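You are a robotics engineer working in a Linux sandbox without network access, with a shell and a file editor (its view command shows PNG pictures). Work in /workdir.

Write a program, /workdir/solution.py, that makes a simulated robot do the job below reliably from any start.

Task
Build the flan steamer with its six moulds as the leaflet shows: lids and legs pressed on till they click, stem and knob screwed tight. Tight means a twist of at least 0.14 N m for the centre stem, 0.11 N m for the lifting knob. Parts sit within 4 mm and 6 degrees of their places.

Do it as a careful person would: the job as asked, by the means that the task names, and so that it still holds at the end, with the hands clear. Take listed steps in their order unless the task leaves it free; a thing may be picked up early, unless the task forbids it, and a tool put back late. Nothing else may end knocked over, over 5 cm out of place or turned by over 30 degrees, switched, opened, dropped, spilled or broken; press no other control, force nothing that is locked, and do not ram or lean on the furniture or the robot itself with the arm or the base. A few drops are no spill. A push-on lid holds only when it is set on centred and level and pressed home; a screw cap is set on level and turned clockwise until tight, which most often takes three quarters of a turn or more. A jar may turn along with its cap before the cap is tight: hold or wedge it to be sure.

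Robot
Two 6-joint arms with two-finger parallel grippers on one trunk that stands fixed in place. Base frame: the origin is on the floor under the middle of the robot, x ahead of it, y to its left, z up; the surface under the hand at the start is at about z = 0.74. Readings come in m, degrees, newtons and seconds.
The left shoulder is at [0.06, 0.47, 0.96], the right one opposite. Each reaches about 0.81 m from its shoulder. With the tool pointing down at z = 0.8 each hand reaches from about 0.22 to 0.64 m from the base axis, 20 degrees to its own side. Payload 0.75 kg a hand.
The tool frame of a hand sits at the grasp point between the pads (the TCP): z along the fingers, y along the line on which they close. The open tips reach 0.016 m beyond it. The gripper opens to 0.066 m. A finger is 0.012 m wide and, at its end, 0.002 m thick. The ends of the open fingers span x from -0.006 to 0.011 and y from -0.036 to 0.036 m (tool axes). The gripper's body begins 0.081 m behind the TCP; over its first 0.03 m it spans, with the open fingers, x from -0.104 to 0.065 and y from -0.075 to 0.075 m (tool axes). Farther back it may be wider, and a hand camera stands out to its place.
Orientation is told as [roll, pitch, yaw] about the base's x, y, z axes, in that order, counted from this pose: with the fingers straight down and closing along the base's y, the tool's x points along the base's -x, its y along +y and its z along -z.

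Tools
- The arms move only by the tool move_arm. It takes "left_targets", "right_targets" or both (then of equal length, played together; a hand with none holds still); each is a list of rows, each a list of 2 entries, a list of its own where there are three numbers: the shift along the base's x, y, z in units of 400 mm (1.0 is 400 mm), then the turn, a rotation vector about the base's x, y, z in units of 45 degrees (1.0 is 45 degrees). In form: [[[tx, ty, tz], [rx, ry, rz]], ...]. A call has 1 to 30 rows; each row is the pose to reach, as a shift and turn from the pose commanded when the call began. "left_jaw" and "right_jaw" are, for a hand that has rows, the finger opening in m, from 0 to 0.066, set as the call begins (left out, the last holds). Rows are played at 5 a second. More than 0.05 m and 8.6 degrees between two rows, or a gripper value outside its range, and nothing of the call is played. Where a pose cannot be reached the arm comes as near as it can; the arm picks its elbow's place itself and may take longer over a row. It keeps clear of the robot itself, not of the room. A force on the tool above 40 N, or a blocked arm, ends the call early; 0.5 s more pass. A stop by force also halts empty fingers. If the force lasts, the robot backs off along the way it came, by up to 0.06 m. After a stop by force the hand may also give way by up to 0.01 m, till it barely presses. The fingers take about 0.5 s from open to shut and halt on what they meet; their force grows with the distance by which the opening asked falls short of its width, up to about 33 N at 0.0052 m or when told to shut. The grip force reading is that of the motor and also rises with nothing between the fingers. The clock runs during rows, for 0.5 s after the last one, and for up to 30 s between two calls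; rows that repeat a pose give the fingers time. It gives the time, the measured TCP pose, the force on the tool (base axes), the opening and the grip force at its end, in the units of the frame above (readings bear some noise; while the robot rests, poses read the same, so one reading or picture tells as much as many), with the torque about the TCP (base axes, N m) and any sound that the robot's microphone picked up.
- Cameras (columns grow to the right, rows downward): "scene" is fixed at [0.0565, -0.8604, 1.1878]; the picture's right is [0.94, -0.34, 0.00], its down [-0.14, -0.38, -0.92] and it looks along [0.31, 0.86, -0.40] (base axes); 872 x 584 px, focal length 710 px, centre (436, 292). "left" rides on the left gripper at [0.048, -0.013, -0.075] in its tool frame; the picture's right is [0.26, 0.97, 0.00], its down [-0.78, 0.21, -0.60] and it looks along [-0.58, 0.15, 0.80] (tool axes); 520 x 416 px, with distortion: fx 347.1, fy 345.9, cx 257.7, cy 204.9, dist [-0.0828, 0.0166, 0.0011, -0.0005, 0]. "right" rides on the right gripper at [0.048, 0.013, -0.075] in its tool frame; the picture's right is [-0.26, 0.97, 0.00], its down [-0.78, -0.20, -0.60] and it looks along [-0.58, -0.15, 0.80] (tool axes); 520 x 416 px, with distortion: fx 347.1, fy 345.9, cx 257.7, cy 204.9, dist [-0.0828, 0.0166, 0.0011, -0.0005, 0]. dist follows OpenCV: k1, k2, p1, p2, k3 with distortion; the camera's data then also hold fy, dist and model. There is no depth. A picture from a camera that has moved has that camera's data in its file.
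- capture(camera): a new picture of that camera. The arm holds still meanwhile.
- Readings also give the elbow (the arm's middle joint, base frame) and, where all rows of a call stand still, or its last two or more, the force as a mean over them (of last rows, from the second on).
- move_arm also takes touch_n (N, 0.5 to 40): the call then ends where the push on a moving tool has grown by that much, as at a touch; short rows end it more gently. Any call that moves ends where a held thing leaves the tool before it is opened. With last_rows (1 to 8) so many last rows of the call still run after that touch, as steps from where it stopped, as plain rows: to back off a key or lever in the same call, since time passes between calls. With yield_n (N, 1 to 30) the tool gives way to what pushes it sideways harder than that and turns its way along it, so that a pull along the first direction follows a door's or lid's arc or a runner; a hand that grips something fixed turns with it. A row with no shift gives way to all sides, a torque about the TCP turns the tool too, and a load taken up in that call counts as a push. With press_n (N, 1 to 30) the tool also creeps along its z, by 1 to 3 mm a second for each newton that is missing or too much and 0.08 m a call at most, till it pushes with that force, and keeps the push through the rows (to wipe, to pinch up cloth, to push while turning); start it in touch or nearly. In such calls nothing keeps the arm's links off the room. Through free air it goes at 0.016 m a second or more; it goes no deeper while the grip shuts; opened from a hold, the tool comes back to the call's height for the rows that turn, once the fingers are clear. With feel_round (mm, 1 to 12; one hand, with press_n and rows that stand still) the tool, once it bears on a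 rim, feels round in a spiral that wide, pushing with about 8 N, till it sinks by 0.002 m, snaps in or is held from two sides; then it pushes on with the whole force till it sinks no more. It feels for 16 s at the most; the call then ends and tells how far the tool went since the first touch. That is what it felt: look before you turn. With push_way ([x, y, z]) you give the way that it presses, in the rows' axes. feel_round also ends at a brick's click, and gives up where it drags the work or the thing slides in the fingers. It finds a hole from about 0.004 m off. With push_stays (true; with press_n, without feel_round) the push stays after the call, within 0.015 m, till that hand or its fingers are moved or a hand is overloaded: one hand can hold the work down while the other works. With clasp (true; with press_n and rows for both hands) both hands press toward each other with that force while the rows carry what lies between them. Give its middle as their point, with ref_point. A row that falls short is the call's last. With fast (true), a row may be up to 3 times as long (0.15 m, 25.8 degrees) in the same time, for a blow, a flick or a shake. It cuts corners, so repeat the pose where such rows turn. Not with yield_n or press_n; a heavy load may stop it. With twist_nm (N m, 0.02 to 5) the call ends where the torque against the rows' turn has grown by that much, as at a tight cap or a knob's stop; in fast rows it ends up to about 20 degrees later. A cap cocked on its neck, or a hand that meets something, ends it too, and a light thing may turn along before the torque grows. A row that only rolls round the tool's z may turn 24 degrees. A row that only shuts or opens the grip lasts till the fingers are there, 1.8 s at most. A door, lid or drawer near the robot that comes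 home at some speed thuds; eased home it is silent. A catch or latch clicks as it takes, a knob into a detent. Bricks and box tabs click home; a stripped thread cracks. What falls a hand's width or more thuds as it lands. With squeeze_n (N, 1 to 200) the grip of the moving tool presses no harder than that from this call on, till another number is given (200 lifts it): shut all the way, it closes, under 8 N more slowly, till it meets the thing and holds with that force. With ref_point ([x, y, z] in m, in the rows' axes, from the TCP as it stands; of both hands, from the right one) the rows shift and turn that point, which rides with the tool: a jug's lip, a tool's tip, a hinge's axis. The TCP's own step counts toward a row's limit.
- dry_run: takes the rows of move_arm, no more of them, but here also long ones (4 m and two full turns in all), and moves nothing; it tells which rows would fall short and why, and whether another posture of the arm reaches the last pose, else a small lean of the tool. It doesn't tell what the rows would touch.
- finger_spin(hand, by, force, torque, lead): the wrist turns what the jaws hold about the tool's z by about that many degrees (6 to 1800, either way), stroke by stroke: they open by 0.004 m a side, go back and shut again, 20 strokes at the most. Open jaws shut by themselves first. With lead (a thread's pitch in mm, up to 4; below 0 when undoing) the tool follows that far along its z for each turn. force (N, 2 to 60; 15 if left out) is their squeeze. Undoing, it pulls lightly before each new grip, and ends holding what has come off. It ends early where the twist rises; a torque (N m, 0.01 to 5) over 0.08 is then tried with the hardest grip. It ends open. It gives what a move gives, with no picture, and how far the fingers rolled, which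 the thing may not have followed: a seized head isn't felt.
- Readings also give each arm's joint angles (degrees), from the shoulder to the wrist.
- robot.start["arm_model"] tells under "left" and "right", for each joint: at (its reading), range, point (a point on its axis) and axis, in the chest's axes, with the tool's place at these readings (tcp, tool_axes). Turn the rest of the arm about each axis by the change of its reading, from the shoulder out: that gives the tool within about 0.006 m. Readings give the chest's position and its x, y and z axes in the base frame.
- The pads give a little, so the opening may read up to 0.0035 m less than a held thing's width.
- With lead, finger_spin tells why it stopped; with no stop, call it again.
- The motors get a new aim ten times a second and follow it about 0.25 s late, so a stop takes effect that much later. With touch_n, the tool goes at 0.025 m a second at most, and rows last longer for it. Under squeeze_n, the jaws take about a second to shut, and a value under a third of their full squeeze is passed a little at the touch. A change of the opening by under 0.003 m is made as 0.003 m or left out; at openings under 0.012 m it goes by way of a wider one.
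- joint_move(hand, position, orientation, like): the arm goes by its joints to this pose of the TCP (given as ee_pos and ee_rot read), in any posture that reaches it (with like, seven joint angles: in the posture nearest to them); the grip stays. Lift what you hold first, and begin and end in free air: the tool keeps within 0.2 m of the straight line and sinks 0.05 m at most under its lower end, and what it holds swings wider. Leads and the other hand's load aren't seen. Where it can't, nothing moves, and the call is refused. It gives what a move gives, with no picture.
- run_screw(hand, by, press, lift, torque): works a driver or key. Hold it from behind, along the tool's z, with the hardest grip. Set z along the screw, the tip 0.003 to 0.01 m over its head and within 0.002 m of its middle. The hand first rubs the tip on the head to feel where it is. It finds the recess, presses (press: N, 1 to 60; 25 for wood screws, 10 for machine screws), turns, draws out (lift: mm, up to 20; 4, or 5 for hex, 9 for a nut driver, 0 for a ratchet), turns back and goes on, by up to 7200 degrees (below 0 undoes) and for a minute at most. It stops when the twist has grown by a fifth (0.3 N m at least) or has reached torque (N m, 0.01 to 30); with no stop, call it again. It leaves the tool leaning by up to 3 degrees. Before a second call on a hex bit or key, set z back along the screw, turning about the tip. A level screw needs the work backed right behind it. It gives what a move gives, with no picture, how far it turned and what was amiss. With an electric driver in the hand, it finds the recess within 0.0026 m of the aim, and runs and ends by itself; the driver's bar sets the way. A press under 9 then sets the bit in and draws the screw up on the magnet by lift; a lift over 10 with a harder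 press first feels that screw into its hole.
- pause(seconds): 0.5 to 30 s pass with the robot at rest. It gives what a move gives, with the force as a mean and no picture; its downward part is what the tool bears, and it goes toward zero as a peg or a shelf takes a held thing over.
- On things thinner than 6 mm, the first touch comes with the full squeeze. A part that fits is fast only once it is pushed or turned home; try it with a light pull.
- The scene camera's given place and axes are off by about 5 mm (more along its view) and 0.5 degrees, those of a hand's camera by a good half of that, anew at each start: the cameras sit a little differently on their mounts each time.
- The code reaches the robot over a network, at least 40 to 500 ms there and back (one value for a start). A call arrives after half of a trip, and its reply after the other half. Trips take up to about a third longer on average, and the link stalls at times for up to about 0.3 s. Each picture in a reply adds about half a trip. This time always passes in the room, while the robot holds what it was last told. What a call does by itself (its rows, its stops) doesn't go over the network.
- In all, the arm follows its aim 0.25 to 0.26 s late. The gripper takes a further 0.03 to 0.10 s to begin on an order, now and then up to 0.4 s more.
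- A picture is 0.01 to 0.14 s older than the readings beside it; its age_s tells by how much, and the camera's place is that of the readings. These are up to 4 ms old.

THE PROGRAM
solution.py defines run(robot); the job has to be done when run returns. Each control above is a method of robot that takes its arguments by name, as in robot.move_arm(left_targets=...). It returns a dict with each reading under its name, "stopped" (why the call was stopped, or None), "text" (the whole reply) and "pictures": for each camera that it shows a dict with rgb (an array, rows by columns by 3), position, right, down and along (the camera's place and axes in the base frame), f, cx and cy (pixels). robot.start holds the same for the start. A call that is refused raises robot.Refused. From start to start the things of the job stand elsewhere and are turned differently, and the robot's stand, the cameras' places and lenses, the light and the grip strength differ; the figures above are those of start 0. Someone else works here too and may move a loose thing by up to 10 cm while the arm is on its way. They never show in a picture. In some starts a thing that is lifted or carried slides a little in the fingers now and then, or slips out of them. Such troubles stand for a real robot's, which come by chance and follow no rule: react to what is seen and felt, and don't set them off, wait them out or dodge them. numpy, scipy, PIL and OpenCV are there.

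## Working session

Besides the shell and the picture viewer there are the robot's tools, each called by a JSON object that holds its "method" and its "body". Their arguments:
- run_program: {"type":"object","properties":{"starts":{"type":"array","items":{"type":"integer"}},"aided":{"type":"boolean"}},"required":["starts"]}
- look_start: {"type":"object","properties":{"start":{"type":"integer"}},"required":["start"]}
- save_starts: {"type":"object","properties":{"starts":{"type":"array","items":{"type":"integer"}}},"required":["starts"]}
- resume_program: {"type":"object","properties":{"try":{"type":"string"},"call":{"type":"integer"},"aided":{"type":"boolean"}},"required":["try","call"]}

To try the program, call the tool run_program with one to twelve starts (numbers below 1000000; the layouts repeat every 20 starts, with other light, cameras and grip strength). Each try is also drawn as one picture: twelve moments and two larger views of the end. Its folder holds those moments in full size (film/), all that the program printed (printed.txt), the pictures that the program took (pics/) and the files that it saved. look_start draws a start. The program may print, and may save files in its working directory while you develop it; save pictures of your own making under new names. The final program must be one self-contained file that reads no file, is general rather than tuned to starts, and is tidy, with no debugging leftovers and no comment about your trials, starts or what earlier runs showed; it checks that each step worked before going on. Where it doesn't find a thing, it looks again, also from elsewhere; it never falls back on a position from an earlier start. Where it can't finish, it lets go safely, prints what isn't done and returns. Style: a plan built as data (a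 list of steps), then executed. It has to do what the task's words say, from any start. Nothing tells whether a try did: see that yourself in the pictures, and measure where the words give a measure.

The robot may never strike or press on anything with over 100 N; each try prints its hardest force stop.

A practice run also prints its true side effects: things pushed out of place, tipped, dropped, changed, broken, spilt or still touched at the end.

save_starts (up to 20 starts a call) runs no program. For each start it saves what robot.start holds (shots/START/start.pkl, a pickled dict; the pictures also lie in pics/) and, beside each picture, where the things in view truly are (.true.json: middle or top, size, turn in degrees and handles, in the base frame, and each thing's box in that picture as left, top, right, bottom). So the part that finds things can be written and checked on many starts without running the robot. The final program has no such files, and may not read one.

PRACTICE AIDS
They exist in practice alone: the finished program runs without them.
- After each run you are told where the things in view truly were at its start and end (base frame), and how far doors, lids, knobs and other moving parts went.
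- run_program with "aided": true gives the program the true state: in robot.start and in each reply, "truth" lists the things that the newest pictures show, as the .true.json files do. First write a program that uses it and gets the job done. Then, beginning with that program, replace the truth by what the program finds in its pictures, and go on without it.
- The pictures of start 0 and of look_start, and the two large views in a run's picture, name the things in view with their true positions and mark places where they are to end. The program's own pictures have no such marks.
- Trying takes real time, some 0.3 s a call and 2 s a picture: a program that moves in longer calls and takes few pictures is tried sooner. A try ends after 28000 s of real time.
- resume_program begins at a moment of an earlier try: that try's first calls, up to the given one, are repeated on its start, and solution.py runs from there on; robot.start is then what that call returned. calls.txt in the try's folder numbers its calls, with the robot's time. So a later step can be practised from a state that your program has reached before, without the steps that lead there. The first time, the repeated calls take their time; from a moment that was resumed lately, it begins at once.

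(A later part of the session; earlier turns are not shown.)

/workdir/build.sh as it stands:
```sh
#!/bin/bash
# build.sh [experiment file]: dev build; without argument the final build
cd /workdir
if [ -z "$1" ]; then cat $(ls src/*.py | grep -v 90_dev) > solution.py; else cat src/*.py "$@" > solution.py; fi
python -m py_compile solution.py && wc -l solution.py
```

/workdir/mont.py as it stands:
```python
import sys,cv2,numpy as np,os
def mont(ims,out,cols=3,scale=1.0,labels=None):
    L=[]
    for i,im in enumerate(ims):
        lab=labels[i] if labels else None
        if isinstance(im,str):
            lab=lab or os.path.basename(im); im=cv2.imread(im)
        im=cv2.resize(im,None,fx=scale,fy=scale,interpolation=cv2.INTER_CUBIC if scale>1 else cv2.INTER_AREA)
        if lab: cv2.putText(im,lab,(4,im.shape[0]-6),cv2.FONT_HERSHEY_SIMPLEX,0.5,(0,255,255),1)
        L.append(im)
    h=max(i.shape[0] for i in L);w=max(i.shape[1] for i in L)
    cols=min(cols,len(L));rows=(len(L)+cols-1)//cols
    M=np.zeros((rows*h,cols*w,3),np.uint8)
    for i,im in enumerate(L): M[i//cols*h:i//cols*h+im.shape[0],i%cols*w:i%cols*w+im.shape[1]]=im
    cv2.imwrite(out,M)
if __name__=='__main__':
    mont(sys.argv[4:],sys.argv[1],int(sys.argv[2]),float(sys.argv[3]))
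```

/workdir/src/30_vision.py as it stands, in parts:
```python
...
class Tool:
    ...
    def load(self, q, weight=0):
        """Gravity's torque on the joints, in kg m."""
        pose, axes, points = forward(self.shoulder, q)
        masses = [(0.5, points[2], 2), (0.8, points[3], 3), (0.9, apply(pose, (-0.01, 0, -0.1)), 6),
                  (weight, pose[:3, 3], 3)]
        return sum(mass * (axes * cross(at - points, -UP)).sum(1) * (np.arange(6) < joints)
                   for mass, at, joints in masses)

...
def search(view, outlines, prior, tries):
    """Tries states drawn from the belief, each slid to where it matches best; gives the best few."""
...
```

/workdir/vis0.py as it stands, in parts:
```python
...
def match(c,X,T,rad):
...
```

{"method": "resume_program", "body": {"try": "041_start119", "call": 570}}

```text
start 119: the program ran to its end; ended at 977 s after 2 calls; force stops 0; side effects: flan lid2 is still touched; flan lid5 is still touched; picture: runs/051_start119/film.png
truly, at the start (base frame, m): steamer base middle [0.457, -0.075, 0.753], turned -112.0 degrees; pudding mould middle [0.505, 0.312, 0.765], turned -56.0 degrees; pudding mould middle [0.541, 0.225, 0.765], turned 7.0 degrees; pudding mould middle [0.521, 0.077, 0.765], turned -52.0 degrees; pudding mould middle [0.272, 0.377, 0.761], turned -177.0 degrees; pudding mould middle [0.464, 0.193, 0.765], turned -177.0 degrees; pudding mould middle [0.404, 0.083, 0.765], turned -34.0 degrees; steamer shelf middle [0.489, -0.305, 0.756], turned -90.0 degrees; mould lid middle [0.3, 0.285, 0.755], turned 2.0 degrees; mould lid middle [0.323, 0.195, 0.755], turned -90.0 degrees; mould lid middle [0.323, 0.103, 0.755], turned -90.0 degrees; mould lid middle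 [0.323, -0.263, 0.755], turned -90.0 degrees; mould lid middle [0.323, -0.355, 0.755], turned -90.0 degrees; mould lid middle [0.468, -0.534, 0.751], turned -7.0 degrees; shelf leg middle [0.545, -0.423, 0.782], turned -90.0 degrees; shelf leg middle [0.51, -0.467, 0.782], turned -90.0 degrees
truly, at the end (base frame, m): steamer base middle [0.302, -0.047, 0.753], turned -88.0 degrees; pudding mould middle [0.25, -0.049, 0.774], turned -127.0 degrees; pudding mould middle [0.209, -0.134, 0.761], turned 149.0 degrees; pudding mould middle [0.33, -0.09, 0.774], turned 130.0 degrees; pudding mould middle [0.326, 0.0, 0.774], turned 150.0 degrees; pudding mould middle [0.33, -0.089, 0.846], turned -68.0 degrees; steamer shelf middle [0.302, -0.046, 0.833], turned -87.0 degrees; mould lid middle [0.352, -0.014, 0.862], turned -112.0 degrees; mould lid middle [0.33, -0.089, 0.873], turned -57.0 degrees; mould lid middle [0.33, -0.09, 0.8], turned -87.0 degrees; mould lid middle [0.25, -0.049, 0.8], turned -59.0 degrees; mould lid middle [0.186, -0.142, 0.751], turned 71.0 degrees; shelf leg middle [0.271, -0.107, 0.792], turned -28.0 degrees; shelf leg middle [0.37, -0.044, 0.792], turned -88.0 degrees; centre stem middle [0.302, -0.047, 0.831], turned -43.0 degrees; lifting knob middle [0.342, -0.462, 0.758], turned -47.0 degrees
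974.0 [0.3306, -0.0871, 0.8873] [1.0, -1.3, 5.1] [] None
976.6 [0.3305, -0.0872, 0.8876] [0.1, -1.0, 4.6] ['heard: thud'] None
```

```bash
cd /workdir; cat > solution.py <<'E'
def run(robot):
    for i in range(24):
        r = robot.capture(camera="scene")
        print(r.get("t"), end=" ")
E
```

```text
(no output)
```

{"method": "resume_program", "body": {"try": "041_start119", "call": 569}}

```text
start 119: the program ran to its end; ended at 977 s after 24 calls; force stops 0; side effects: flan lid2 is still touched; flan lid5 is still touched; picture: runs/052_start119/film.png
truly, at the start (base frame, m): steamer base middle [0.457, -0.075, 0.753], turned -112.0 degrees; pudding mould middle [0.505, 0.312, 0.765], turned -56.0 degrees; pudding mould middle [0.541, 0.225, 0.765], turned 7.0 degrees; pudding mould middle [0.521, 0.077, 0.765], turned -52.0 degrees; pudding mould middle [0.272, 0.377, 0.761], turned -177.0 degrees; pudding mould middle [0.464, 0.193, 0.765], turned -177.0 degrees; pudding mould middle [0.404, 0.083, 0.765], turned -34.0 degrees; steamer shelf middle [0.489, -0.305, 0.756], turned -90.0 degrees; mould lid middle [0.3, 0.285, 0.755], turned 2.0 degrees; mould lid middle [0.323, 0.195, 0.755], turned -90.0 degrees; mould lid middle [0.323, 0.103, 0.755], turned -90.0 degrees; mould lid middle [0.323, -0.263, 0.755], turned -90.0 degrees; mould lid middle [0.323, -0.355, 0.755], turned -90.0 degrees; mould lid middle [0.468, -0.534, 0.751], turned -7.0 degrees; shelf leg middle [0.545, -0.423, 0.782], turned -90.0 degrees; shelf leg middle [0.51, -0.467, 0.782], turned -90.0 degrees
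truly, at the end (base frame, m): steamer base middle [0.302, -0.047, 0.753], turned -88.0 degrees; pudding mould middle [0.25, -0.049, 0.774], turned -127.0 degrees; pudding mould middle [0.209, -0.134, 0.761], turned 149.0 degrees; pudding mould middle [0.33, -0.09, 0.774], turned 130.0 degrees; pudding mould middle [0.326, 0.0, 0.774], turned 150.0 degrees; pudding mould middle [0.33, -0.089, 0.846], turned -68.0 degrees; steamer shelf middle [0.302, -0.046, 0.833], turned -87.0 degrees; mould lid middle [0.352, -0.014, 0.862], turned -112.0 degrees; mould lid middle [0.33, -0.089, 0.873], turned -57.0 degrees; mould lid middle [0.33, -0.09, 0.8], turned -87.0 degrees; mould lid middle [0.25, -0.049, 0.8], turned -59.0 degrees; mould lid middle [0.186, -0.142, 0.751], turned 71.0 degrees; shelf leg middle [0.271, -0.107, 0.792], turned -28.0 degrees; shelf leg middle [0.37, -0.044, 0.792], turned -88.0 degrees; centre stem middle [0.302, -0.047, 0.831], turned -43.0 degrees; lifting knob middle [0.342, -0.462, 0.758], turned -47.0 degrees
None None None None None None None None None None None None None None None None None None None None None None None None
```

```bash
cd /workdir && cat runs/052_start119/calls.txt | tail -26 | tr '\n' ';'; python - <<'E'
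import cv2,glob,numpy as np
fs=sorted(glob.glob('runs/052_start119/pics/*scene.png'))
ims=[cv2.resize(cv2.imread(f)[150:350,320:480],None,fx=1.5,fy=1.5,interpolation=cv2.INTER_CUBIC) for f in fs][:24]
for i,im in enumerate(ims): cv2.putText(im,str(i),(3,15),0,.5,(0,255,255))
cv2.imwrite('tmp/m3.jpg',np.vstack([np.hstack(ims[i:i+6]) for i in range(0,24,6)]))
E
```

```text
568 967.7 s move_arm;569 973.9 s move_arm;570 974.0 s capture;571 974.1 s capture;572 974.3 s capture;573 974.4 s capture;574 974.5 s capture;575 974.6 s capture;576 974.7 s capture;577 974.9 s capture;578 975.0 s capture;579 975.1 s capture;580 975.2 s capture;581 975.3 s capture;582 975.4 s capture;583 975.5 s capture;584 975.7 s capture;585 975.8 s capture;586 975.9 s capture;587 976.0 s capture;588 976.1 s capture;589 976.2 s capture;590 976.4 s capture;591 976.5 s capture;592 976.6 s capture;593 976.7 s capture;
```

View /workdir/tmp/m3.jpg

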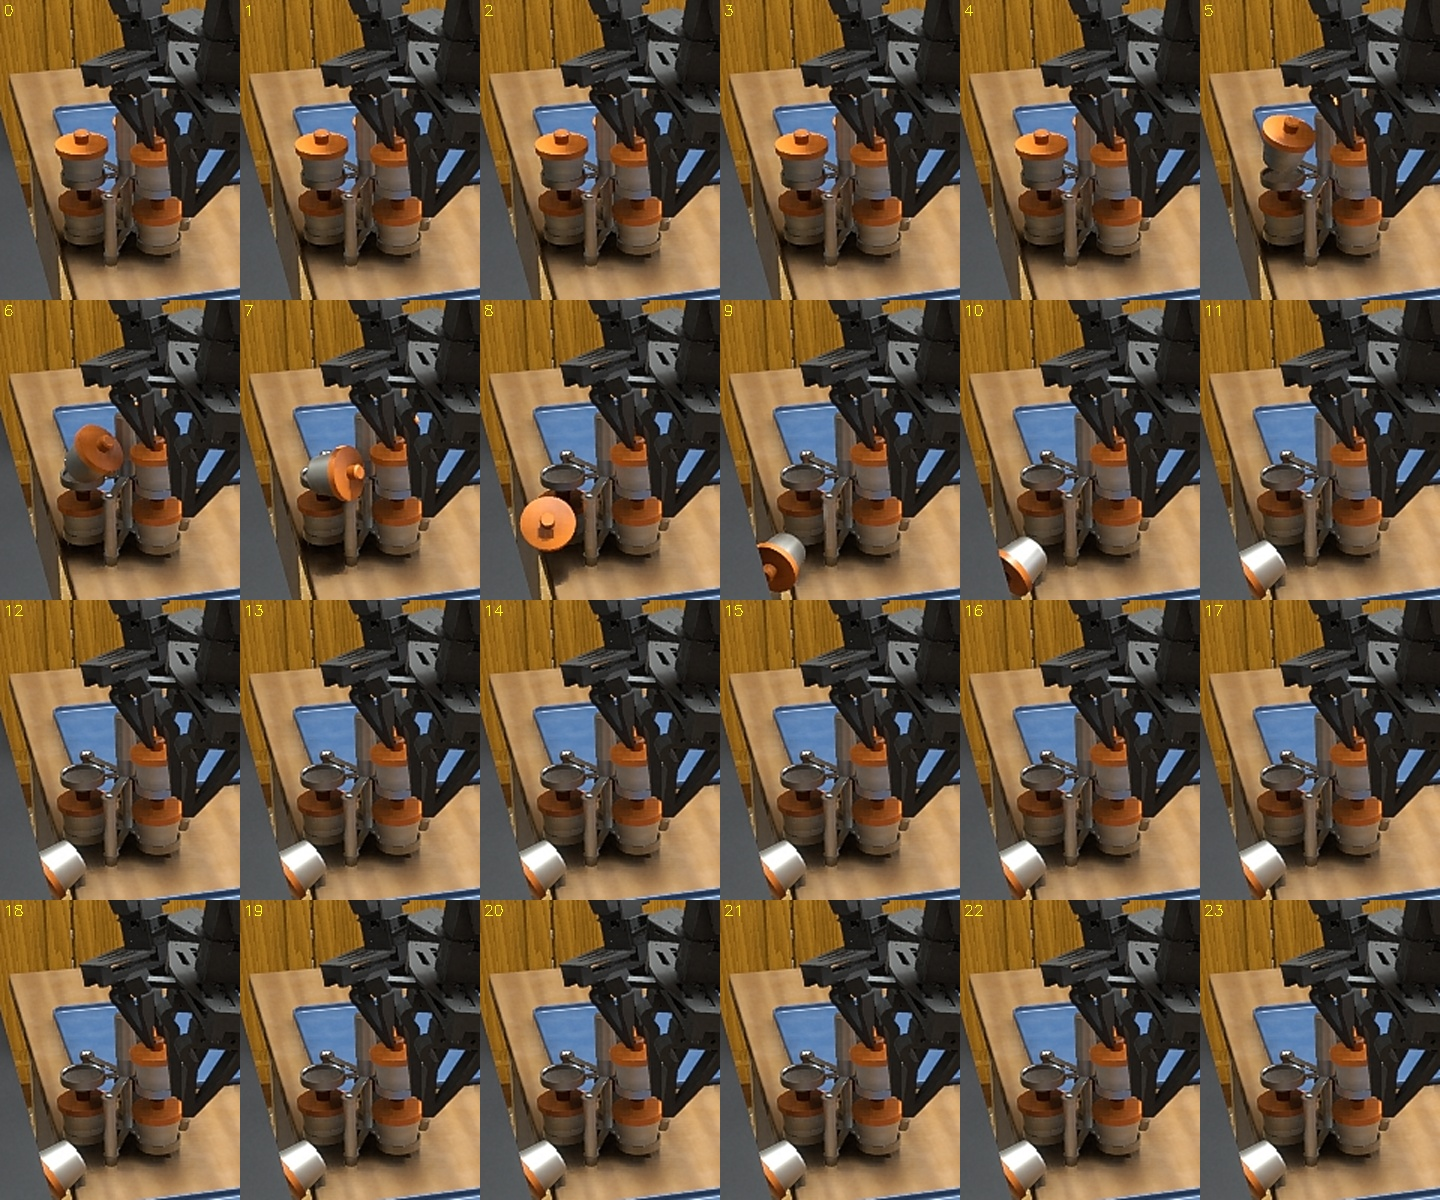

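```bash
cd /workdir; ./build.sh; cat runs/041_start118/printed.txt; wc -l runs/041_start118/calls.txt; for s in 112 113 114 115 116 117 120 121 122 123; do echo "$s: $(tail -1 runs/041_start$s/calls.txt) $(cat runs/041_start$s/printed.txt | tr '\n' '|')"; done; grep -n "take\|set_down\|insert\|=====" runs/034_start98/log.txt | head -60
```

```text
1926 solution.py
set_up base: a base is not where it was
put_on stem: the steamer was not where it had been
put_on stem: the steamer was not where it had been
put_on mould: a mould is not where it was
put_on lid: a lid is not between the fingers
put_on lid: a lid is not where it was
The steamer is built.
801 runs/041_start118/calls.txt
112: 626 1176.1 s move_arm The steamer is built.|
113: 631 1180.6 s move_arm put_on lid: a lid is not where it was|The steamer is built.|
114: 664 1126.8 s move_arm put_on mould: a part slipped out|put_on mould: a mould is not where it was|The steamer is built.|
115: 619 1246.4 s move_arm The steamer is built.|
116: 642 1384.3 s move_arm The steamer is built.|
117: 679 1366.5 s move_arm The steamer is built.|
120: 674 1278.7 s move_arm The steamer is built.|
121: 633 1361.6 s move_arm put_on lid: a lid is not where it was|The steamer is built.|
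122: 675 1328.3 s move_arm put_on stem: a part slipped out|The steamer is built.|
123: 622 1174.8 s move_arm The steamer is built.|
1:   0    0s ===== survey parts cpu 0
10:  38   62s ===== set_up base cpu 90
11:  39   94s take base left [573.9  80.6 739.9] yaw -45 lean 20
16:  50  120s  set_down [406.  42. 740.]
23:  62  141s take base left [406.9  42.2 740.1] yaw -36 lean 0
28:  70  154s  set_down [406.  42. 740.]
31:  77  164s ===== put_on mould cpu 97
32:  77  164s take mould left [486.3 467.9 743.9] yaw -0 lean 8
38:  84  176s  insert [432.2  -2.1 753.9] yaw 0 lean 8
51: 101  197s take mould left [505.2 351.4 743.9] yaw -15 lean 0
56: 107  207s  insert [433.1  87.7 753.8] yaw -15 lean 0
69: 120  223s take mould left [517.2 247.4 744. ] yaw -15 lean 0
75: 127  234s  insert [355.6  43.5 754.3] yaw -15 lean 0
88: 145  255s ===== put_on lid cpu 101
89: 145  255s take lid left [404.  444.2 744. ] yaw -0 lean -0
94: 152  266s  insert [355.8  43.6 790.4] yaw -0 lean -0
112: 172  299s take lid right [ 409.2 -280.3  744.1] yaw 45 lean 8
117: 179  309s  insert [432.3  -2.  790.1] yaw 45 lean 7
131: 199  342s take lid left [403.  352.1 744.1] yaw -15 lean 0
136: 206  352s  insert [436.2  89.1 789.1] yaw -15 lean -0
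151: 223  376s ===== put_on leg cpu 106
152: 224  382s take leg right [ 578.6 -262.7  744. ] yaw -75 lean 25
157: 233  395s  insert [474.6  42.4 753.1] yaw -75 lean 25
173: 256  431s take leg right [ 614. -306.  744.] yaw 105 lean 20
178: 264  443s  insert [375.8 105.  753.1] yaw 105 lean 20
197: 294  490s take leg right [ 648.3 -261.4  744. ] yaw 15 lean 12
202: 303  503s  insert [372.2 -14.1 753.2] yaw 15 lean 12
230: 337  549s ===== put_on shelf cpu 115
231: 337  549s take shelf right [ 591.1 -144.9  744. ] yaw 46 lean 12
239: 353  581s take shelf right [ 535.3 -183.5  744. ] yaw 61 lean 12
244: 360  591s  insert [407.6  43.8 820.7] yaw 61 lean 12
258: 376  620s ===== put_on stem cpu 118
259: 376  620s take stem right [ 530.1 -308.   743.9] yaw 15 lean 20
264: 383  632s  insert [407.3  43.7 754. ] yaw 15 lean 20
283: 406  669s ===== tighten stem cpu 121
332: 463  780s ===== put_on mould cpu 124
333: 463  780s take mould left [587.4 454.  743.8] yaw 0 lean 12
338: 470  792s  insert [428.5  -1.7 825.8] yaw -0 lean 12
351: 484  812s take mould left [604.9 259.8 743.7] yaw -15 lean 4
356: 490  823s  insert [430.5  89.6 825.3] yaw -15 lean 4
370: 504  843s take mould left [779.  373.2 739.9] yaw -15 lean 48
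375: 512  858s  insert [351.2  47.2 825.9] yaw -15 lean 47
388: 528  881s ===== put_on lid cpu 133
389: 529  887s take lid right [ 425.4 -198.3  744.3] yaw 30 lean 8
394: 538  900s  insert [351.4  46.7 862.2] yaw 30 lean 8
415: 560  942s take lid left [402.5 259.9 744.2] yaw -30 lean -0
420: 568  952s  insert [430.3  89.6 860.5] yaw -30 lean -0
437: 588  985s take lid right [ 423.5 -106.7  744.2] yaw 75 lean 12
442: 595  995s  insert [427.8  -0.6 860.4] yaw 75 lean 12
455: 613 1023s ===== put_on knob cpu 141
456: 613 1023s take knob right [ 461.7 -375.6  740.1] yaw 84 lean 20
461: 620 1035s  insert [404.6  46.3 900.3] yaw 82 lean 20
480: 635 1070s ===== tighten knob cpu 156
```

View /workdir/runs/041_start118/film.png

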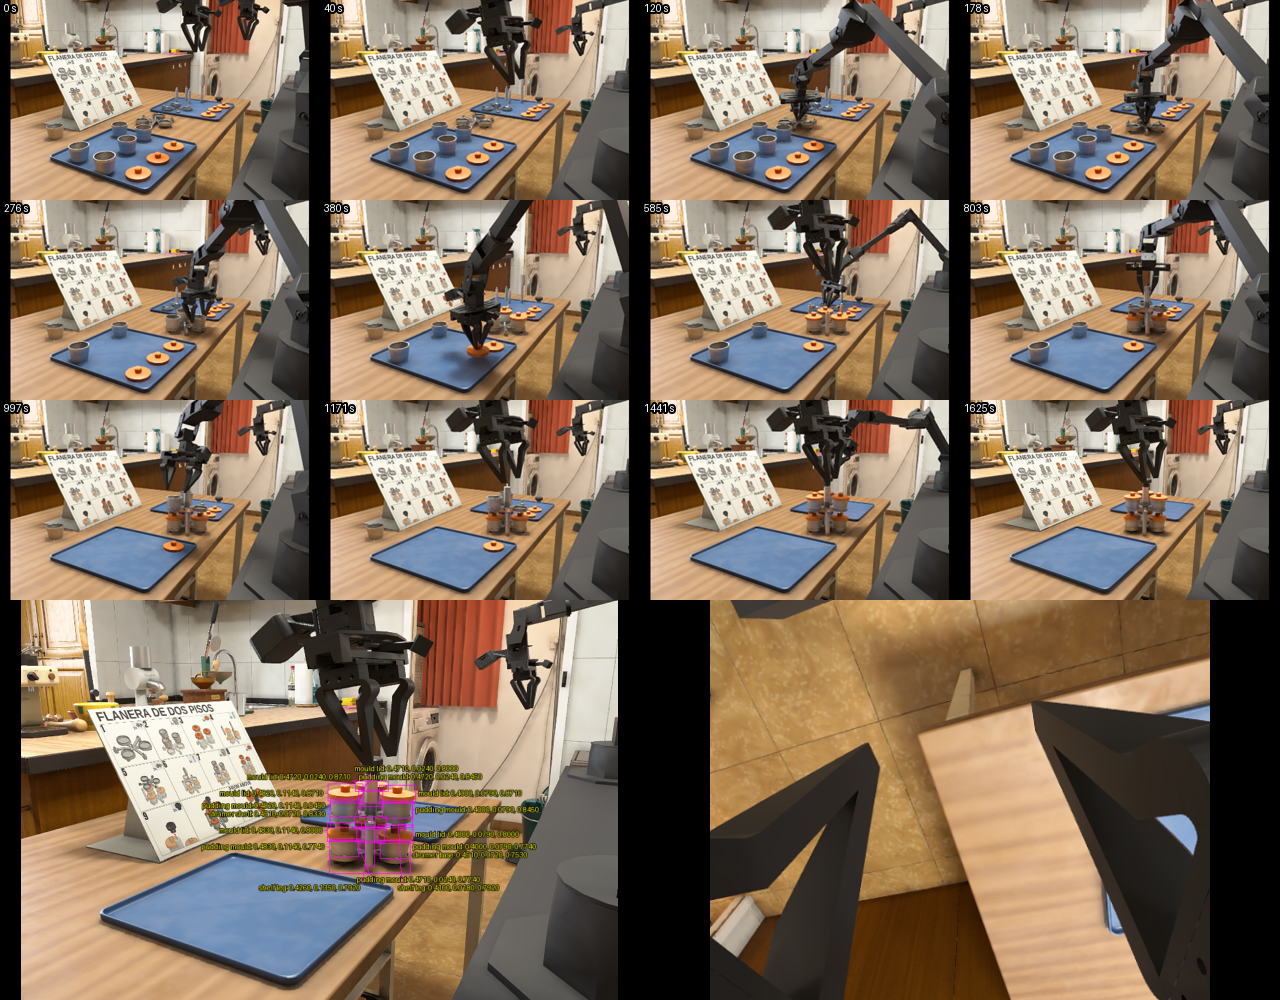

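```bash
cd /workdir && python - <<'E'
import json,glob
fs=sorted(glob.glob('runs/041_start118/pics/*.json'))
for f in fs:
    n=int(f.split('/')[-1][:3])
    if 370<n<520:
        d=json.load(open(f)); print(f.split('/')[-1][:-5],[round(x,3) for x in d['position']],end='; ')
E
```

```text
371_right [0.401, 0.007, 0.895]; 377_right [0.401, 0.006, 0.926]; 380_right [0.445, -0.328, 0.95]; 382_right [0.447, -0.33, 0.906]; 387_right [0.395, 0.002, 1.027]; 389_right [0.397, 0.002, 1.01]; 392_right [0.311, -0.077, 1.067]; 397_right [0.397, 0.002, 1.03]; 399_right [0.396, 0.001, 1.011]; 402_right [0.308, -0.079, 1.065]; 405_right [0.36, -0.327, 0.932]; 410_right [0.36, -0.326, 0.94]; 412_right [0.362, -0.327, 0.95]; 415_right [0.361, -0.327, 0.904]; 420_right [0.394, -0.0, 1.027]; 422_right [0.394, 0.0, 1.008]; 425_right [0.395, -0.001, 0.999]; 427_right [0.397, 0.001, 0.932]; 429_right [0.398, 0.0, 0.92]; 435_right [0.398, 0.001, 0.953]; 439_left [0.445, 0.013, 1.001]; 449_left [0.489, 0.052, 0.962]; 459_left [0.49, 0.052, 0.963]; 468_left [0.489, 0.052, 0.963]; 478_left [0.488, 0.052, 0.959]; 501_left [0.272, -0.011, 0.892]; 505_left [0.256, 0.081, 1.013]; 507_left [0.235, -0.019, 1.01]; 509_left [0.352, 0.115, 1.012]; 511_left [0.533, 0.432, 0.894]; 513_left [0.533, 0.433, 0.847]; 
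```

```bash
cd /workdir && P=runs/041_start118/pics; python mont.py tmp/m1.jpg 4 0.75 $P/377_right.png $P/382_right.png $P/387_right.png $P/389_right.png $P/392_right.png $P/397_right.png $P/399_right.png $P/402_right.png $P/420_right.png $P/422_right.png $P/429_right.png $P/439_left.png $P/449_left.png $P/459_left.png $P/468_left.png $P/478_left.png
```

```text
(no output)
```

View /workdir/tmp/m1.jpg

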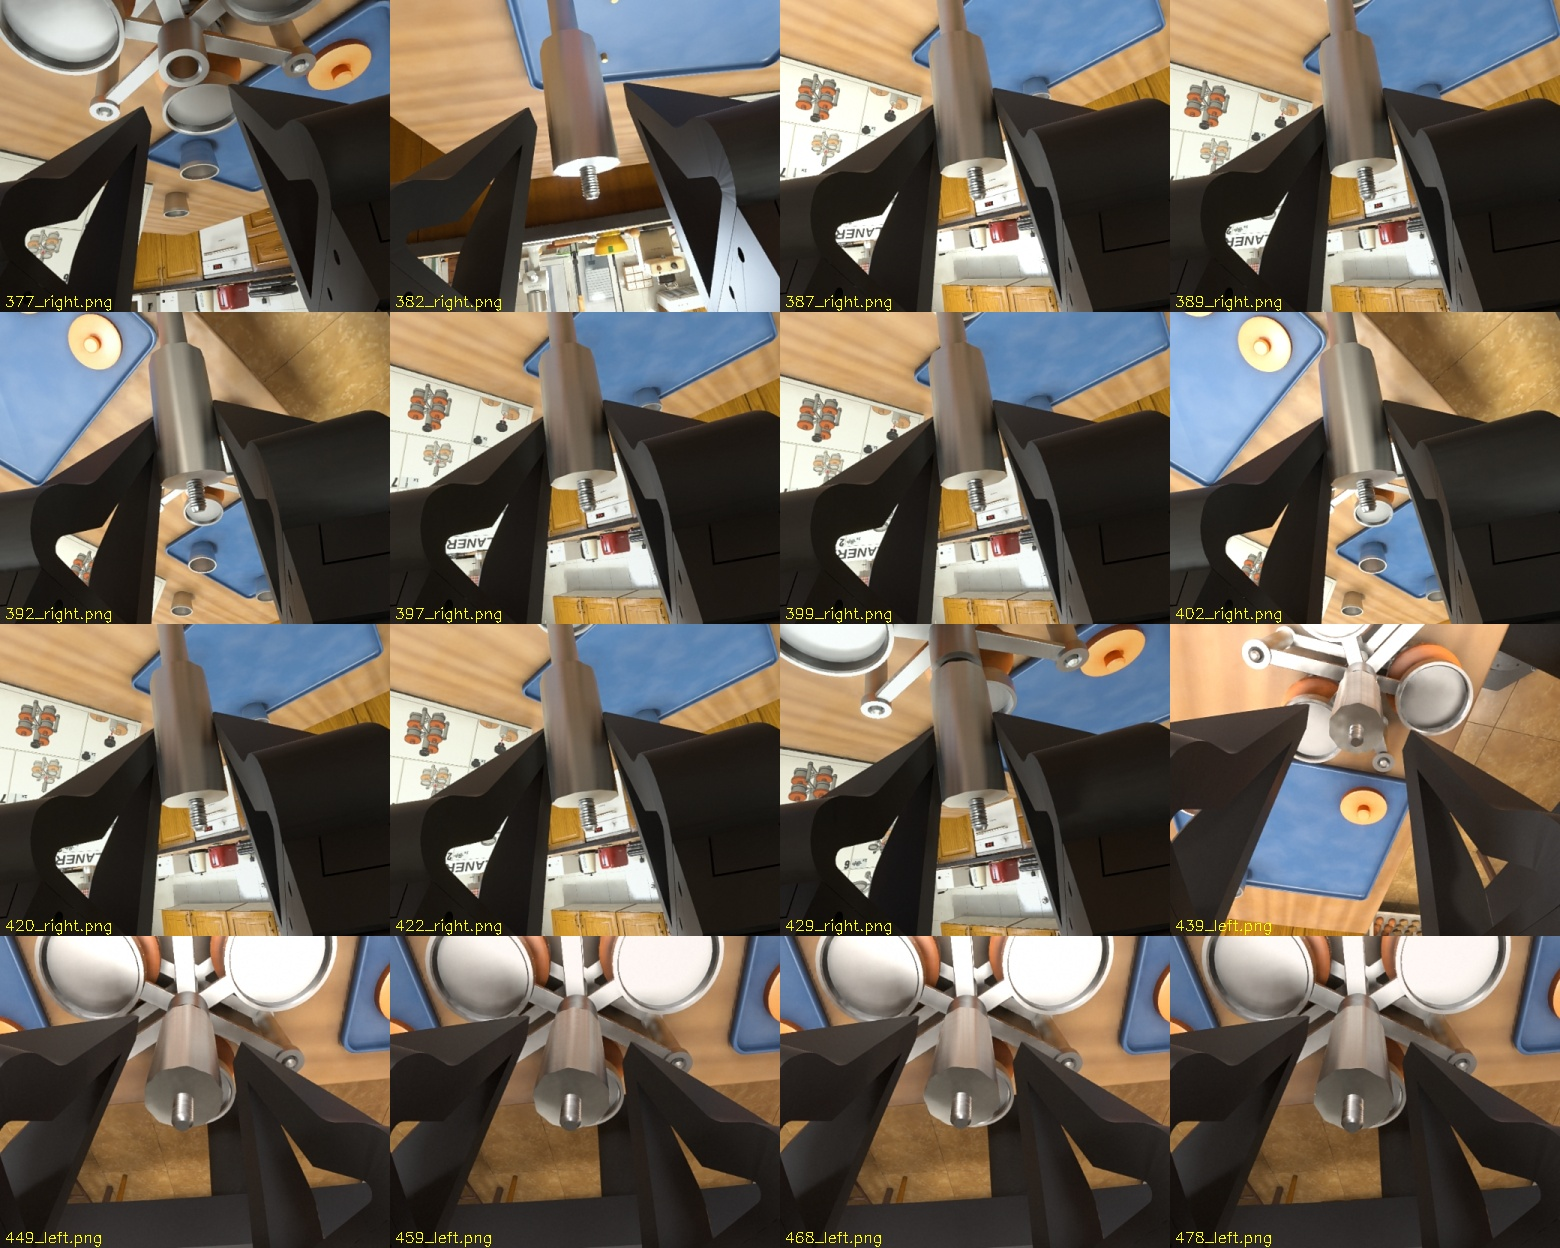

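```bash
cd /workdir; cat sl2.py | head -40; grep -l "slipped" runs/0[234]*/log.txt; for f in $(grep -l "slipped" runs/0[234]*/log.txt | grep -v "03[5-9]_"); do echo "== $f"; grep -B4 -m1 "slipped" $f | cut -c1-130; done
```

```text
import glob,re,collections,numpy as np,sys
B=collections.defaultdict(dict)
for f in sorted(sum((glob.glob('runs/%s_*/log.txt'%r) for r in sys.argv[1:]),[])):
    last=None
    for l in open(f):
        m=re.match(r'\s*(\d+)\s+\d+s\s+sight (\w+) 1 s(\S+) (\S+)',l)
        if not m: last=None if 'sight' not in l else last; continue
        n,k,s,v=m.groups();v=0 if v=='None' else float(v)
        if s=='0.1': last=(f[5:16],n,k);B[k][last]=v
        elif last and last[1:]==(n,k): B[k][last]=max(v,B[k][last])
for k,d in B.items():
    a=np.array(list(d.values()));print(k,len(a),np.percentile(a,[0,1,5,25,50]).round(2),collections.Counter(x[0] for x,v in d.items() if v<.5))
print([(x[0],x[1],x[2],v) for d in B.values() for x,v in d.items() if v<.5])
runs/028_start14/log.txt
runs/029_start29/log.txt
runs/029_start38/log.txt
runs/031_start58/log.txt
runs/034_start64/log.txt
runs/034_start98/log.txt
runs/035_start64/log.txt
runs/037_start64/log.txt
runs/038_start64/log.txt
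runs/039_start64/log.txt
runs/040_start109/log.txt
== runs/028_start14/log.txt
  43  102s    sight base 1 s0.7 0.80 [484.9 -32.  739.9]
  44  103s   settled [-0.1  0.3 -1.2] q [47 63 41 -2 68 -7]
  45  104s   closed 4.9
  #49 move_arm STOP stopped in row 5 (right hand): the held thing left the tool; the commanded pose is now the measured one stoppe
set_up base: a part slipped out
== runs/029_start29/log.txt
 269  547s    sight shelf 1 s0.7 0.86 [ 487.5 -254.6  744. ]
 270  549s   settled [-0.9  0.1 -0.8] q [ 27  41  86  -1  52 -18]
 271  551s   closed 21.1
  #272 move_arm STOP stopped in row 5 (right hand): the held thing left the tool; the commanded pose is now the measured one stopp
put_on shelf: a part slipped out
== runs/029_start38/log.txt
 313  676s   settled [-0.7 -0.5 -0.7] q [ 28  64  41   6  67 -17]
 314  677s   closed 21.1
 318  694s  insert [402.8  42.9 821.5] yaw 46 lean 13
  #319 move_arm STOP stopped in row 1 (right hand): the held thing left the tool; the commanded pose is now the measured one stopp
put_on shelf: a part slipped out
== runs/031_start58/log.txt
 685 1563s   settled [-0.  -1.  -0.3] q [ 22  11 116   6  36  -9]
 686 1565s   closed 22.4
 687 1567s  insert [405.4  42.4 754. ] yaw 30 lean 20
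  #688 move_arm STOP stopped in row 6 (right hand): the held thing left the tool; the commanded pose is now the measured one stopp
put_on stem: a part slipped out
== runs/034_start64/log.txt
 338  568s   settled [0.3 0.3 0.2] q [13 22 97  2 60  0]
 339  570s   closed 22.2
 340  571s  insert [357.3 -21.9 753.8] yaw 15 lean -0
  #341 move_arm STOP stopped in row 4 (right hand): the held thing left the tool; the commanded pose is now the measured one stopp
put_on stem: a part slipped out
== runs/034_start98/log.txt
 342  557s    sight shelf 1 s0.7 0.78 [ 593.8 -143.6  744. ]
 342  557s   settled [0.8 0.4 0.9] q [ 29  64  40   5  67 -17]
 343  558s   closed 21.0
  #347 move_arm STOP stopped in row 5 (right hand): the held thing left the tool; the commanded pose is now the measured one stopp
put_on shelf: a part slipped out
== runs/040_start109/log.txt
 468  912s   settled [-0.3 -0.2  0.3] q [-21  64  45   4  36 -13]
 469  914s   closed 51.3
 470  916s  insert [322.   22.4 826. ] yaw -15 lean 36
  #471 move_arm STOP stopped in row 6 (left hand): the held thing left the tool; the commanded pose is now the measured one stoppe
put_on mould: a part slipped out
```

```bash
cd /workdir && cat st.py; python st.py 040 | tail -40
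```

```text
import sys,glob,re,collections,numpy as np
np.set_printoptions(precision=1,suppress=True,linewidth=190)
S=collections.defaultdict(list)
num=lambda s:[float(x) for x in re.findall(r'-?\d+\.?\d*',s)]
for f in glob.glob('runs/%s_start*/log.txt'%sys.argv[1]):
    k=None;ns=0;last=None
    for l in open(f):
        m=re.match(r' *\d+ +\d+s (.*)',l)
        if not m:
            if 'heard' in l and last is not None: S[k,'snap'].append(last); 
            continue
        t=m.group(1).strip()
        if t.startswith('====='): k=t.split()[2]
        elif t.startswith('insert'): ns=0
        elif t.startswith('settled'): ns+=1
        elif t.startswith('in ['): S[k,'in xyz tilt push tries'].append(num(t)+[ns])
        elif t.startswith('seated'): S[k,'seated'].append(num(t))
        elif t.startswith('closed'): S[k,'closed'].append(num(t))
        elif t.startswith('bear'): last=num(t)[:2]
        elif t.startswith('sight') and 'None' not in t:
            w=t.split();S['sight '+w[1],w[3]].append([100*float(w[4])])
for k in sorted(S):
    a=np.array(S[k]);print(*k,len(a),'min',a.min(0),'med',np.median(a,0),'max',a.max(0))
shelf in xyz tilt push tries 12 min [-0.6 -0.7  0.5  0.1 -4.3  1. ] med [-0.2 -0.1  0.7  0.2  3.9  1. ] max [ 0.7  0.6  1.3  0.6 11.   1. ]
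shelf seated 12 min [-0.4 -0.6  0.1] med [-0.1  0.2  0.7] max [0.5 0.7 0.9]
sight base s0.1 12 min [70.] med [73.5] max [80.]
sight base s0.7 12 min [71.] med [81.5] max [88.]
sight base s2.0 940 min [19.] med [79.] max [93.]
sight base s20.0 2 min [9.] med [23.] max [37.]
sight base s3.0 25 min [3.] med [85.] max [90.]
sight base s7.0 2 min [41.] med [42.] max [43.]
sight knob s0.0 12 min [72.] med [79.] max [84.]
sight knob s0.1 38 min [33.] med [67.5] max [76.]
sight knob s0.4 84 min [69.] med [75.] max [87.]
sight knob s0.7 12 min [68.] med [71.5] max [83.]
sight knob s2.5 1 min [74.] med [74.] max [74.]
sight knob s3.0 25 min [20.] med [72.] max [85.]
sight leg s0.1 108 min [16.] med [69.5] max [84.]
sight leg s0.7 36 min [56.] med [76.] max [91.]
sight leg s1.0 8 min [25.] med [34.5] max [46.]
sight leg s2.5 13 min [18.] med [40.] max [69.]
sight leg s3.0 63 min [-8.] med [72.] max [90.]
sight lid s0.1 216 min [48.] med [74.] max [84.]
sight lid s0.7 72 min [73.] med [83.] max [91.]
sight lid s3.0 76 min [5.] med [84.5] max [97.]
sight mould s0.0 72 min [79.] med [91.] max [97.]
sight mould s0.1 216 min [28.] med [84.] max [94.]
sight mould s0.7 73 min [74.] med [87.] max [96.]
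sight mould s2.5 1 min [86.] med [86.] max [86.]
sight mould s3.0 104 min [1.] med [96.] max [100.]
sight shelf s0.0 12 min [74.] med [80.5] max [86.]
sight shelf s0.1 36 min [26.] med [79.] max [85.]
sight shelf s0.7 12 min [77.] med [83.5] max [87.]
sight shelf s3.0 13 min [81.] med [85.] max [88.]
sight stem s0.0 12 min [53.] med [66.5] max [82.]
sight stem s0.1 60 min [46.] med [64.] max [73.]
sight stem s0.4 60 min [50.] med [65.5] max [78.]
sight stem s0.7 12 min [67.] med [75.] max [84.]
sight stem s2.5 8 min [6.] med [55.5] max [62.]
sight stem s3.0 23 min [55.] med [79.] max [87.]
stem closed 72 min [22.2] med [22.4] max [23.]
stem in xyz tilt push tries 12 min [-0.9 -1.3  2.6  0.1 -1.3  2. ] med [ 0.2 -0.2  3.8  0.2  5.7  2. ] max [ 1.8  1.7  4.4  0.6 12.4  2. ]
stem seated 12 min [-0.4 -0.2 -0.4] med [0.2 0.2 0.5] max [0.4 0.4 0.9]
```

```bash
cd /workdir && cat p1.py; cat dev.py | head -60; python st.py 040 | grep -E "^(lid|mould|leg|knob) in"; ls shots | head -30; ls shots/0 shots/0/pics
```

```text
"""Offline planner test on the 20 layouts."""
from dev import *
import io,contextlib
class Fake:
    def __init__(s,n): s.start=pickle.load(open('shots/%d/start.pkl'%n,'rb'))
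def go(n):
  with contextlib.redirect_stdout(io.StringIO()) as o:
    T=truth(n);b=Builder(Fake(n));room=b.room;dice=np.random.default_rng(n)
    off=max([t[1] for t in T if t[0]=='leg'],key=lambda p:p[0])-(.509,-.379,0);off[2]=0
    box=lambda x0,x1,y0,y1:np.array([((np.array([x,y,0])+off-MAP[0,0])/GRID)[1::-1] for x,y in((x0,y0),(x1,y0),(x1,y1),(x0,y1))]).round().astype(np.int32)
    trays=[box(.225,.55,.095,.385),box(.225,.55,-.46,-.165)]
    room.in_tray=depth_inside(trays);room.in_table=depth_inside([cv2.convexHull(np.vstack(trays))[:,0]])
    room.leaflet=frame(off+(.62,-.04,.74)),.205
    for k,c,yaw in T:
        k={'lifting knob':'knob','centre stem':'stem'}.get(k,k)
        p=next((p for p in room.lost if p.kind==k),None)
        if p is None: continue
        p.put(None,frame((*c[:2],room.floor(c)[0]),rot_z((yaw+90)*DEG)),np.zeros(6));room.lost.remove(p);room.parts.append(p)
    print('L%d'%n,'lost',[p.kind for p in room.lost],end=' ')
    for a in b.arms:
        a.camera.local=inverse(a.reading)@picture_pose(a.robot.start['pictures'][a.hand])
        def follow(poses,a=a,**k):
            for p in poses:
                if a.tool.reading_for(p)[2]<25*DEG: print('!reach',end=' ')
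            a.reading=poses[-1];a.tool.read(poses[-1]);a.width=a.width
        a.follow=follow;a.set_jaw=lambda w,rows=2,a=a:setattr(a,'width',w);follow([hand_pose(a,*REST)])
    def take(part,grip):
        a=b.arm;b.travel(shifted(part.pose()@grip,HOVER*UP),HOLDS[part.kind].opening*MM);a.go(part.pose()@grip)
        print(part.kind[:2]+a.hand[0].upper()+grip_text(part,grip).split()[-1],end=' ')
        part.put(a.tool,inverse(a.pose())@part.pose(),np.zeros(6));a.load=part;b.rise(.025)
    def put(slot):
        a=b.arm;part=a.load;turn=b.turn_for(slot.pose());slot=Slot(slot.carrier,slot.local@turn)
        g=slot.pose()@inverse(part.relative());b.travel(shifted(g,(HOLDS[part.kind].entries[0]+22)*MM*UP));a.go(g)
        part.put(slot.carrier,slot.local,np.zeros(6));a.load=None;b.rise(.035)
    b.take=take;b.set_down=lambda spot:(print('down',(spot[:2,3]/MM).round().astype(int),end=' '),put(Slot(None,spot)))
    t0=time.time()
    try:
        b.set_up(None)
        for step in PLAN:
            if step.action=='put_on':
                while slots:=b.open_slots(step): put(b.fetch(step.kind,slots))
            if step.action=='tighten':
                p=[p for p in room.parts if p.kind==step.kind][0]
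                print('q3',[int(a.tool.reading_for(frame(p.place())@grip_pose(HOLDS[p.kind],0,0,0))[2]/DEG) for a in b.arms],end=' ')
    except Exception as e: print('FAIL',repr(e),traceback.format_exc()[-300:] if not isinstance(e,Trouble) else '',end=' ')
    print('%.0fs'%(time.time()-t0),end='')
  return o.getvalue()
if __name__=='__main__':
    from multiprocessing import Pool
    for o in Pool(2).imap(go,[int(x) for x in sys.argv[1:]] or range(20)): print(o)
import glob,pickle,sys,time,json,os
for f in sorted(glob.glob('/workdir/src/*.py')): exec(compile(open(f).read(),f,'exec'))
from mont import mont
def load(run):
    d=pickle.load(open(run+'/rec.pkl','rb'));start,log=d[:2];first=d[2] if len(d)>2 else 0
    files=sorted((f for f in glob.glob(run+'/pics/*.png') if not os.path.basename(f).startswith('000')),key=lambda f:int(os.path.basename(f).split('_')[0]))
    pics=[p for n,kw,r in log for p in r['pictures'].values()]
    for i,p in enumerate(pics): p['file']=files[i] if len(files)==len(pics) else None
    return start,[None]*first+log
def unpack(r):
    return {**r,'pictures':{c:{**p,'rgb':cv2.imread(p['file'])[...,::-1].copy() if p['file'] else cv2.imdecode(p['rgb'],1)} for c,p in r['pictures'].items()}}
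def truth(s):
    T={};K={'steamer base':'base','pudding mould':'mould','mould lid':'lid','steamer shelf':'shelf','shelf leg':'leg'}
    for f in glob.glob('/workdir/shots/%d/pics/*.true.json'%(s%20)):
        for t in json.load(open(f))['things']: T[tuple(t['centre'])]=(K.get(t['name'],t['name']),np.array(t['centre']),t['yaw'])
    T=list(T.values());l=max([t[1] for t in T if t[0]=='leg'],key=lambda p:p[0])
    return T+[('leg',l+(-.07,0,0),0),('stem',l+(-.12,-.045,0),0),('knob',l+(-.141,.017,0),0)]
class Replay:
    """Gives the recorded replies in order."""
    class Refused(Exception): pass
    def __init__(s,run,n=0): s.start,s.log=load(run);s.i=n
    def __getattr__(s,name):
        def call(**kw):
            if s.i>=len(s.log) or s.log[s.i][0]!=name: raise KeyboardInterrupt('replay parts at %d'%s.i)
            s.i+=1;return unpack(s.log[s.i-1][2])
        return call
def state(run,n):
    Dev.saving=False;Dev.robot=Recorder(Replay(run,n));return load_state('%s/state%d.pkl'%(run,n),Dev.robot)
knob in xyz tilt push tries 12 min [-1.1 -0.9  5.9  0.1  2.8  1. ] med [-0.5 -0.5  6.5  0.3 10.4  1. ] max [-0.  -0.2  7.2  0.7 16.6  2. ]
leg in xyz tilt push tries 36 min [-1.3 -2.  -0.7  0.  -3.   1. ] med [0.  0.1 1.7 0.2 0.1 1. ] max [ 1.1  1.9  2.6  0.5 10.7  1. ]
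lid in xyz tilt push tries 72 min [-1.2 -1.4 -0.2  0.   0.2  1. ] med [0.1 0.1 1.1 0.2 6.8 1. ] max [ 1.2  1.4  2.5  1.8 11.4  1. ]
mould in xyz tilt push tries 72 min [-1.4 -2.  -1.3  0.  -3.4  1. ] med [ 0.2 -0.5 -0.3  0.2  1.6  1. ] max [ 1.9  1.8  3.1  0.7 10.3  1. ]
0
1
10
11
12
13
14
15
16
17
18
19
2
3
4
5
6
7
8
9
shots/0:
pics
start.pkl

shots/0/pics:
000_left.json
000_left.png
000_left.true.json
000_right.json
000_right.png
000_right.true.json
000_scene.json
000_scene.png
000_scene.true.json
```

```bash
cd /workdir && cat > y1.py <<'E'
import glob,re,numpy as np,pickle
L={}
for f in sorted(glob.glob('runs/0[34]*/log.txt')):
    s=int(re.search(r'start(\d+)',f).group(1));d={}
    for l in open(f):
        m=re.match(r'    (base|shelf|lid|mould|stem|knob|leg) (\[.*)',l)
        if m and m.group(1) not in d: d[m.group(1)]=np.array([int(x) for x in re.findall(r'-?\d+',m.group(2))]).reshape(-1,2)
        if l.startswith('    lost'): d['lf']=l.split('leaflet')[1].strip();break
    if len(d)==8 and sum(len(v) for k,v in d.items() if k!='lf')==19: L[s%20]=d
print(sorted(L))
for n in sorted(L):
    d=L[n];off=d['leg'][d['leg'][:,0].argmax()]-(509,-379)
    f=lambda k:' '.join('%d,%d'%tuple(p-off) for p in sorted(d[k],key=lambda p:(round((p[0]-off[0])/50),p[1])))
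    print(n,'off',off,'| B',f('base'),'| S',f('shelf'),'| K',f('knob'),'| T',f('stem'),'| G',f('leg'),'\n    L',f('lid'),'\n    M',f('mould'),'|',d['lf'])
pickle.dump(L,open('tmp/layouts.pkl','wb'))
E
python y1.py
```

```text
[0, 1, 2, 3, 4, 5, 6, 7, 8, 9, 10, 11, 12, 14, 16, 17, 18]
0 off [-2  0] | B 421,-40 | S 452,-261 | K 365,-361 | T 389,-425 | G 474,-423 439,-380 509,-379 
    L 271,153 272,245 287,-405 286,-313 285,-221 297,337 
    M 373,155 373,245 340,427 472,156 472,245 641,351 | [630. -15.] 2 0.21
1 off [35  7] | B 464,-19 | S 453,-262 | K 304,-483 | T 389,-423 | G 473,-423 438,-379 509,-379 
    L 287,-403 287,-311 303,-219 280,141 279,233 278,324 
    M 290,417 388,120 381,234 477,124 480,324 589,296 | [656. -17.] 11 0.21
2 off [ 81 -50] | B 456,-46 | S 455,-260 | K 524,-484 | T 390,-422 | G 474,-422 440,-378 509,-379 
    L 293,-488 280,-300 288,-217 291,150 279,249 447,241 
    M 284,414 409,144 409,421 471,333 493,150 638,186 | [ 712. -148.] -4 0.21
3 off [ 83 -85] | B 410,-33 | S 466,-248 | K 367,-362 | T 390,-423 | G 474,-423 439,-379 509,-379 
    L 265,-406 287,-312 286,-220 283,145 323,242 364,419 
    M 385,148 412,219 384,328 462,316 485,149 577,237 | [733. -11.] 3 0.21
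4 off [82 50] | B 410,-47 | S 455,-260 | K 526,-482 | T 389,-422 | G 474,-422 439,-378 509,-379 
    L 266,419 319,-410 288,-309 289,-217 293,149 349,236 
    M 286,323 391,131 421,320 511,142 495,238 672,316 | [743.  15.] -3 0.16
5 off [29  6] | B 469,-73 | S 454,-262 | K 473,-491 | T 389,-423 | G 474,-423 439,-379 509,-379 
    L 238,416 322,-417 287,-311 287,-220 287,146 298,289 
    M 363,123 389,238 389,327 487,167 489,327 574,258 | [691. -63.] 2 0.20
6 off [80 54] | B 452,-55 | S 454,-260 | K 520,-476 | T 389,-422 | G 474,-422 439,-378 509,-379 
    L 265,-415 287,-309 288,-217 291,148 292,240 293,331 
    M 368,221 407,123 384,418 485,296 598,247 668,335 | [739.  90.] -1 0.21
7 off [-18   3] | B 464,-25 | S 455,-261 | K 311,-488 | T 388,-422 | G 473,-423 439,-378 509,-379 
    L 287,-400 288,-309 284,-226 293,148 294,239 294,331 
    M 391,129 401,352 494,148 495,237 496,327 571,412 | [ 576. -153.] -3 0.21
8 off [ 91 110] | B 428,-14 | S 453,-262 | K 331,-387 | T 389,-424 | G 474,-423 439,-379 509,-379 
    L 283,-490 287,-312 286,-221 284,143 324,245 283,326 
    M 360,118 339,408 422,249 515,140 507,317 572,226 | [720.   5.] 14 0.20
9 off [32  7] | B 415,-35 | S 454,-261 | K 469,-468 | T 390,-423 | G 474,-423 439,-379 509,-379 
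    L 255,-489 281,-305 287,-219 277,145 278,237 383,314 
    M 282,414 421,118 418,216 497,245 496,352 675,215 | [ 691. -149.] 15 0.21
10 off [-17   5] | B 446,-45 | S 454,-261 | K 366,-360 | T 389,-423 | G 474,-423 439,-379 509,-379 
    L 302,-486 287,-311 288,-219 288,146 280,259 311,417 
    M 370,139 391,268 413,418 489,119 487,268 603,322 | [637.  -4.] 12 0.21
11 off [33  7] | B 469,-17 | S 454,-261 | K 466,-491 | T 389,-423 | G 473,-423 439,-379 509,-379 
    L 274,-310 287,-402 287,-219 288,147 289,239 334,414 
    M 399,125 383,207 391,329 466,326 520,137 575,243 | [ 662. -132.] 8 0.21
12 off [-19 -44] | B 425,-28 | S 454,-261 | K 425,-490 | T 390,-424 | G 440,-380 475,-423 509,-379 
    L 266,-314 288,-404 287,-221 285,148 286,239 285,331 
    M 387,149 384,339 473,199 486,328 509,419 578,213 | [ 573. -163.] 1 0.20
14 off [35  4] | B 448,-38 | S 455,-261 | K 366,-359 | T 389,-422 | G 474,-423 439,-378 509,-379 
    L 313,-512 288,-309 290,-228 283,147 275,330 339,231 
    M 363,411 384,153 414,325 484,157 609,368 678,236 | [ 641. -133.] 4 0.21
16 off [ 89 -42] | B 466,-7 | S 454,-261 | K 289,-491 | T 390,-424 | G 440,-379 475,-423 509,-379 
    L 288,-404 287,-312 286,-220 285,148 285,239 285,331 
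    M 234,416 369,124 407,279 487,150 487,240 574,329 | [753. -77.] -1 0.21
17 off [ 86 103] | B 424,-54 | S 454,-261 | K 323,-475 | T 390,-422 | G 474,-422 440,-378 509,-379 
    L 271,145 258,282 288,-401 304,-313 304,-223 403,326 
    M 241,418 373,148 373,237 504,149 612,232 615,316 | [729. -38.] 15 0.21
18 off [139 118] | B 435,-37 | S 452,-263 | K 323,-494 | T 391,-426 | G 440,-381 475,-424 509,-379 
    L 270,-398 264,142 264,234 265,326 287,-316 285,-225 
    M 366,233 347,350 378,129 465,142 448,336 640,255 | [765.  91.] 2 0.20
```

```bash
cd /workdir && cat ed.py; cat src/30_vision.py | sed -n 1,400p | grep -n "^def fit\b" ; sed -n '/^def fit_outlines/,$p' src/30_vision.py
```

```text
def sub(f,a,b,n=1):
    s=open(f).read();assert s.count(a)>=1,(f,a);assert n==0 or s.count(a)==n,(f,a,s.count(a));open(f,'w').write(s.replace(a,b))
G,S,V,F,A,R,P,J,D=['/workdir/src/'+n+'.py' for n in '10_geom 20_shapes 30_vision 35_finding 40_arm 50_room 60_planning 70_job 90_dev'.split()]
325:def fit(view, parts, others=(), need=0.55, tries=16):
def fit_outlines(view, outlines, need, tries):
    """Changes the belief only if the outlines match the view well enough.
    Gives the share of them that matched, or None if too little of them is in view."""
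    belief = view.camera.belief
    prior = belief.x.copy()

    def total(seen, shares):
        return np.average([shares[p] for p in seen], weights=[seen[p][2].sum() for p in seen])

    seen = outlines()
    if sum(o[2].sum() for o in seen.values()) < 15:
        return None
    results = []
    for belief.x in search(view, seen, prior, tries):
        shares, _, surprise = refine(view, seen, prior, (4, 3, 2, 1.5))
        results.append((total(seen, shares) - 0.003 * surprise, belief.x))
    belief.x = max(results, key=lambda entry: entry[0])[1]
    seen = outlines() or seen
    shares, gain, surprise = refine(view, seen, prior, (2, 1.5, 1.5))
    share = total(seen, shares) - 0.003 * max(0, surprise - 20)
    if share < need:
        belief.x = prior
    else:
        belief.cov = belief.cov - (gain + gain.T) / 2
    return share
```

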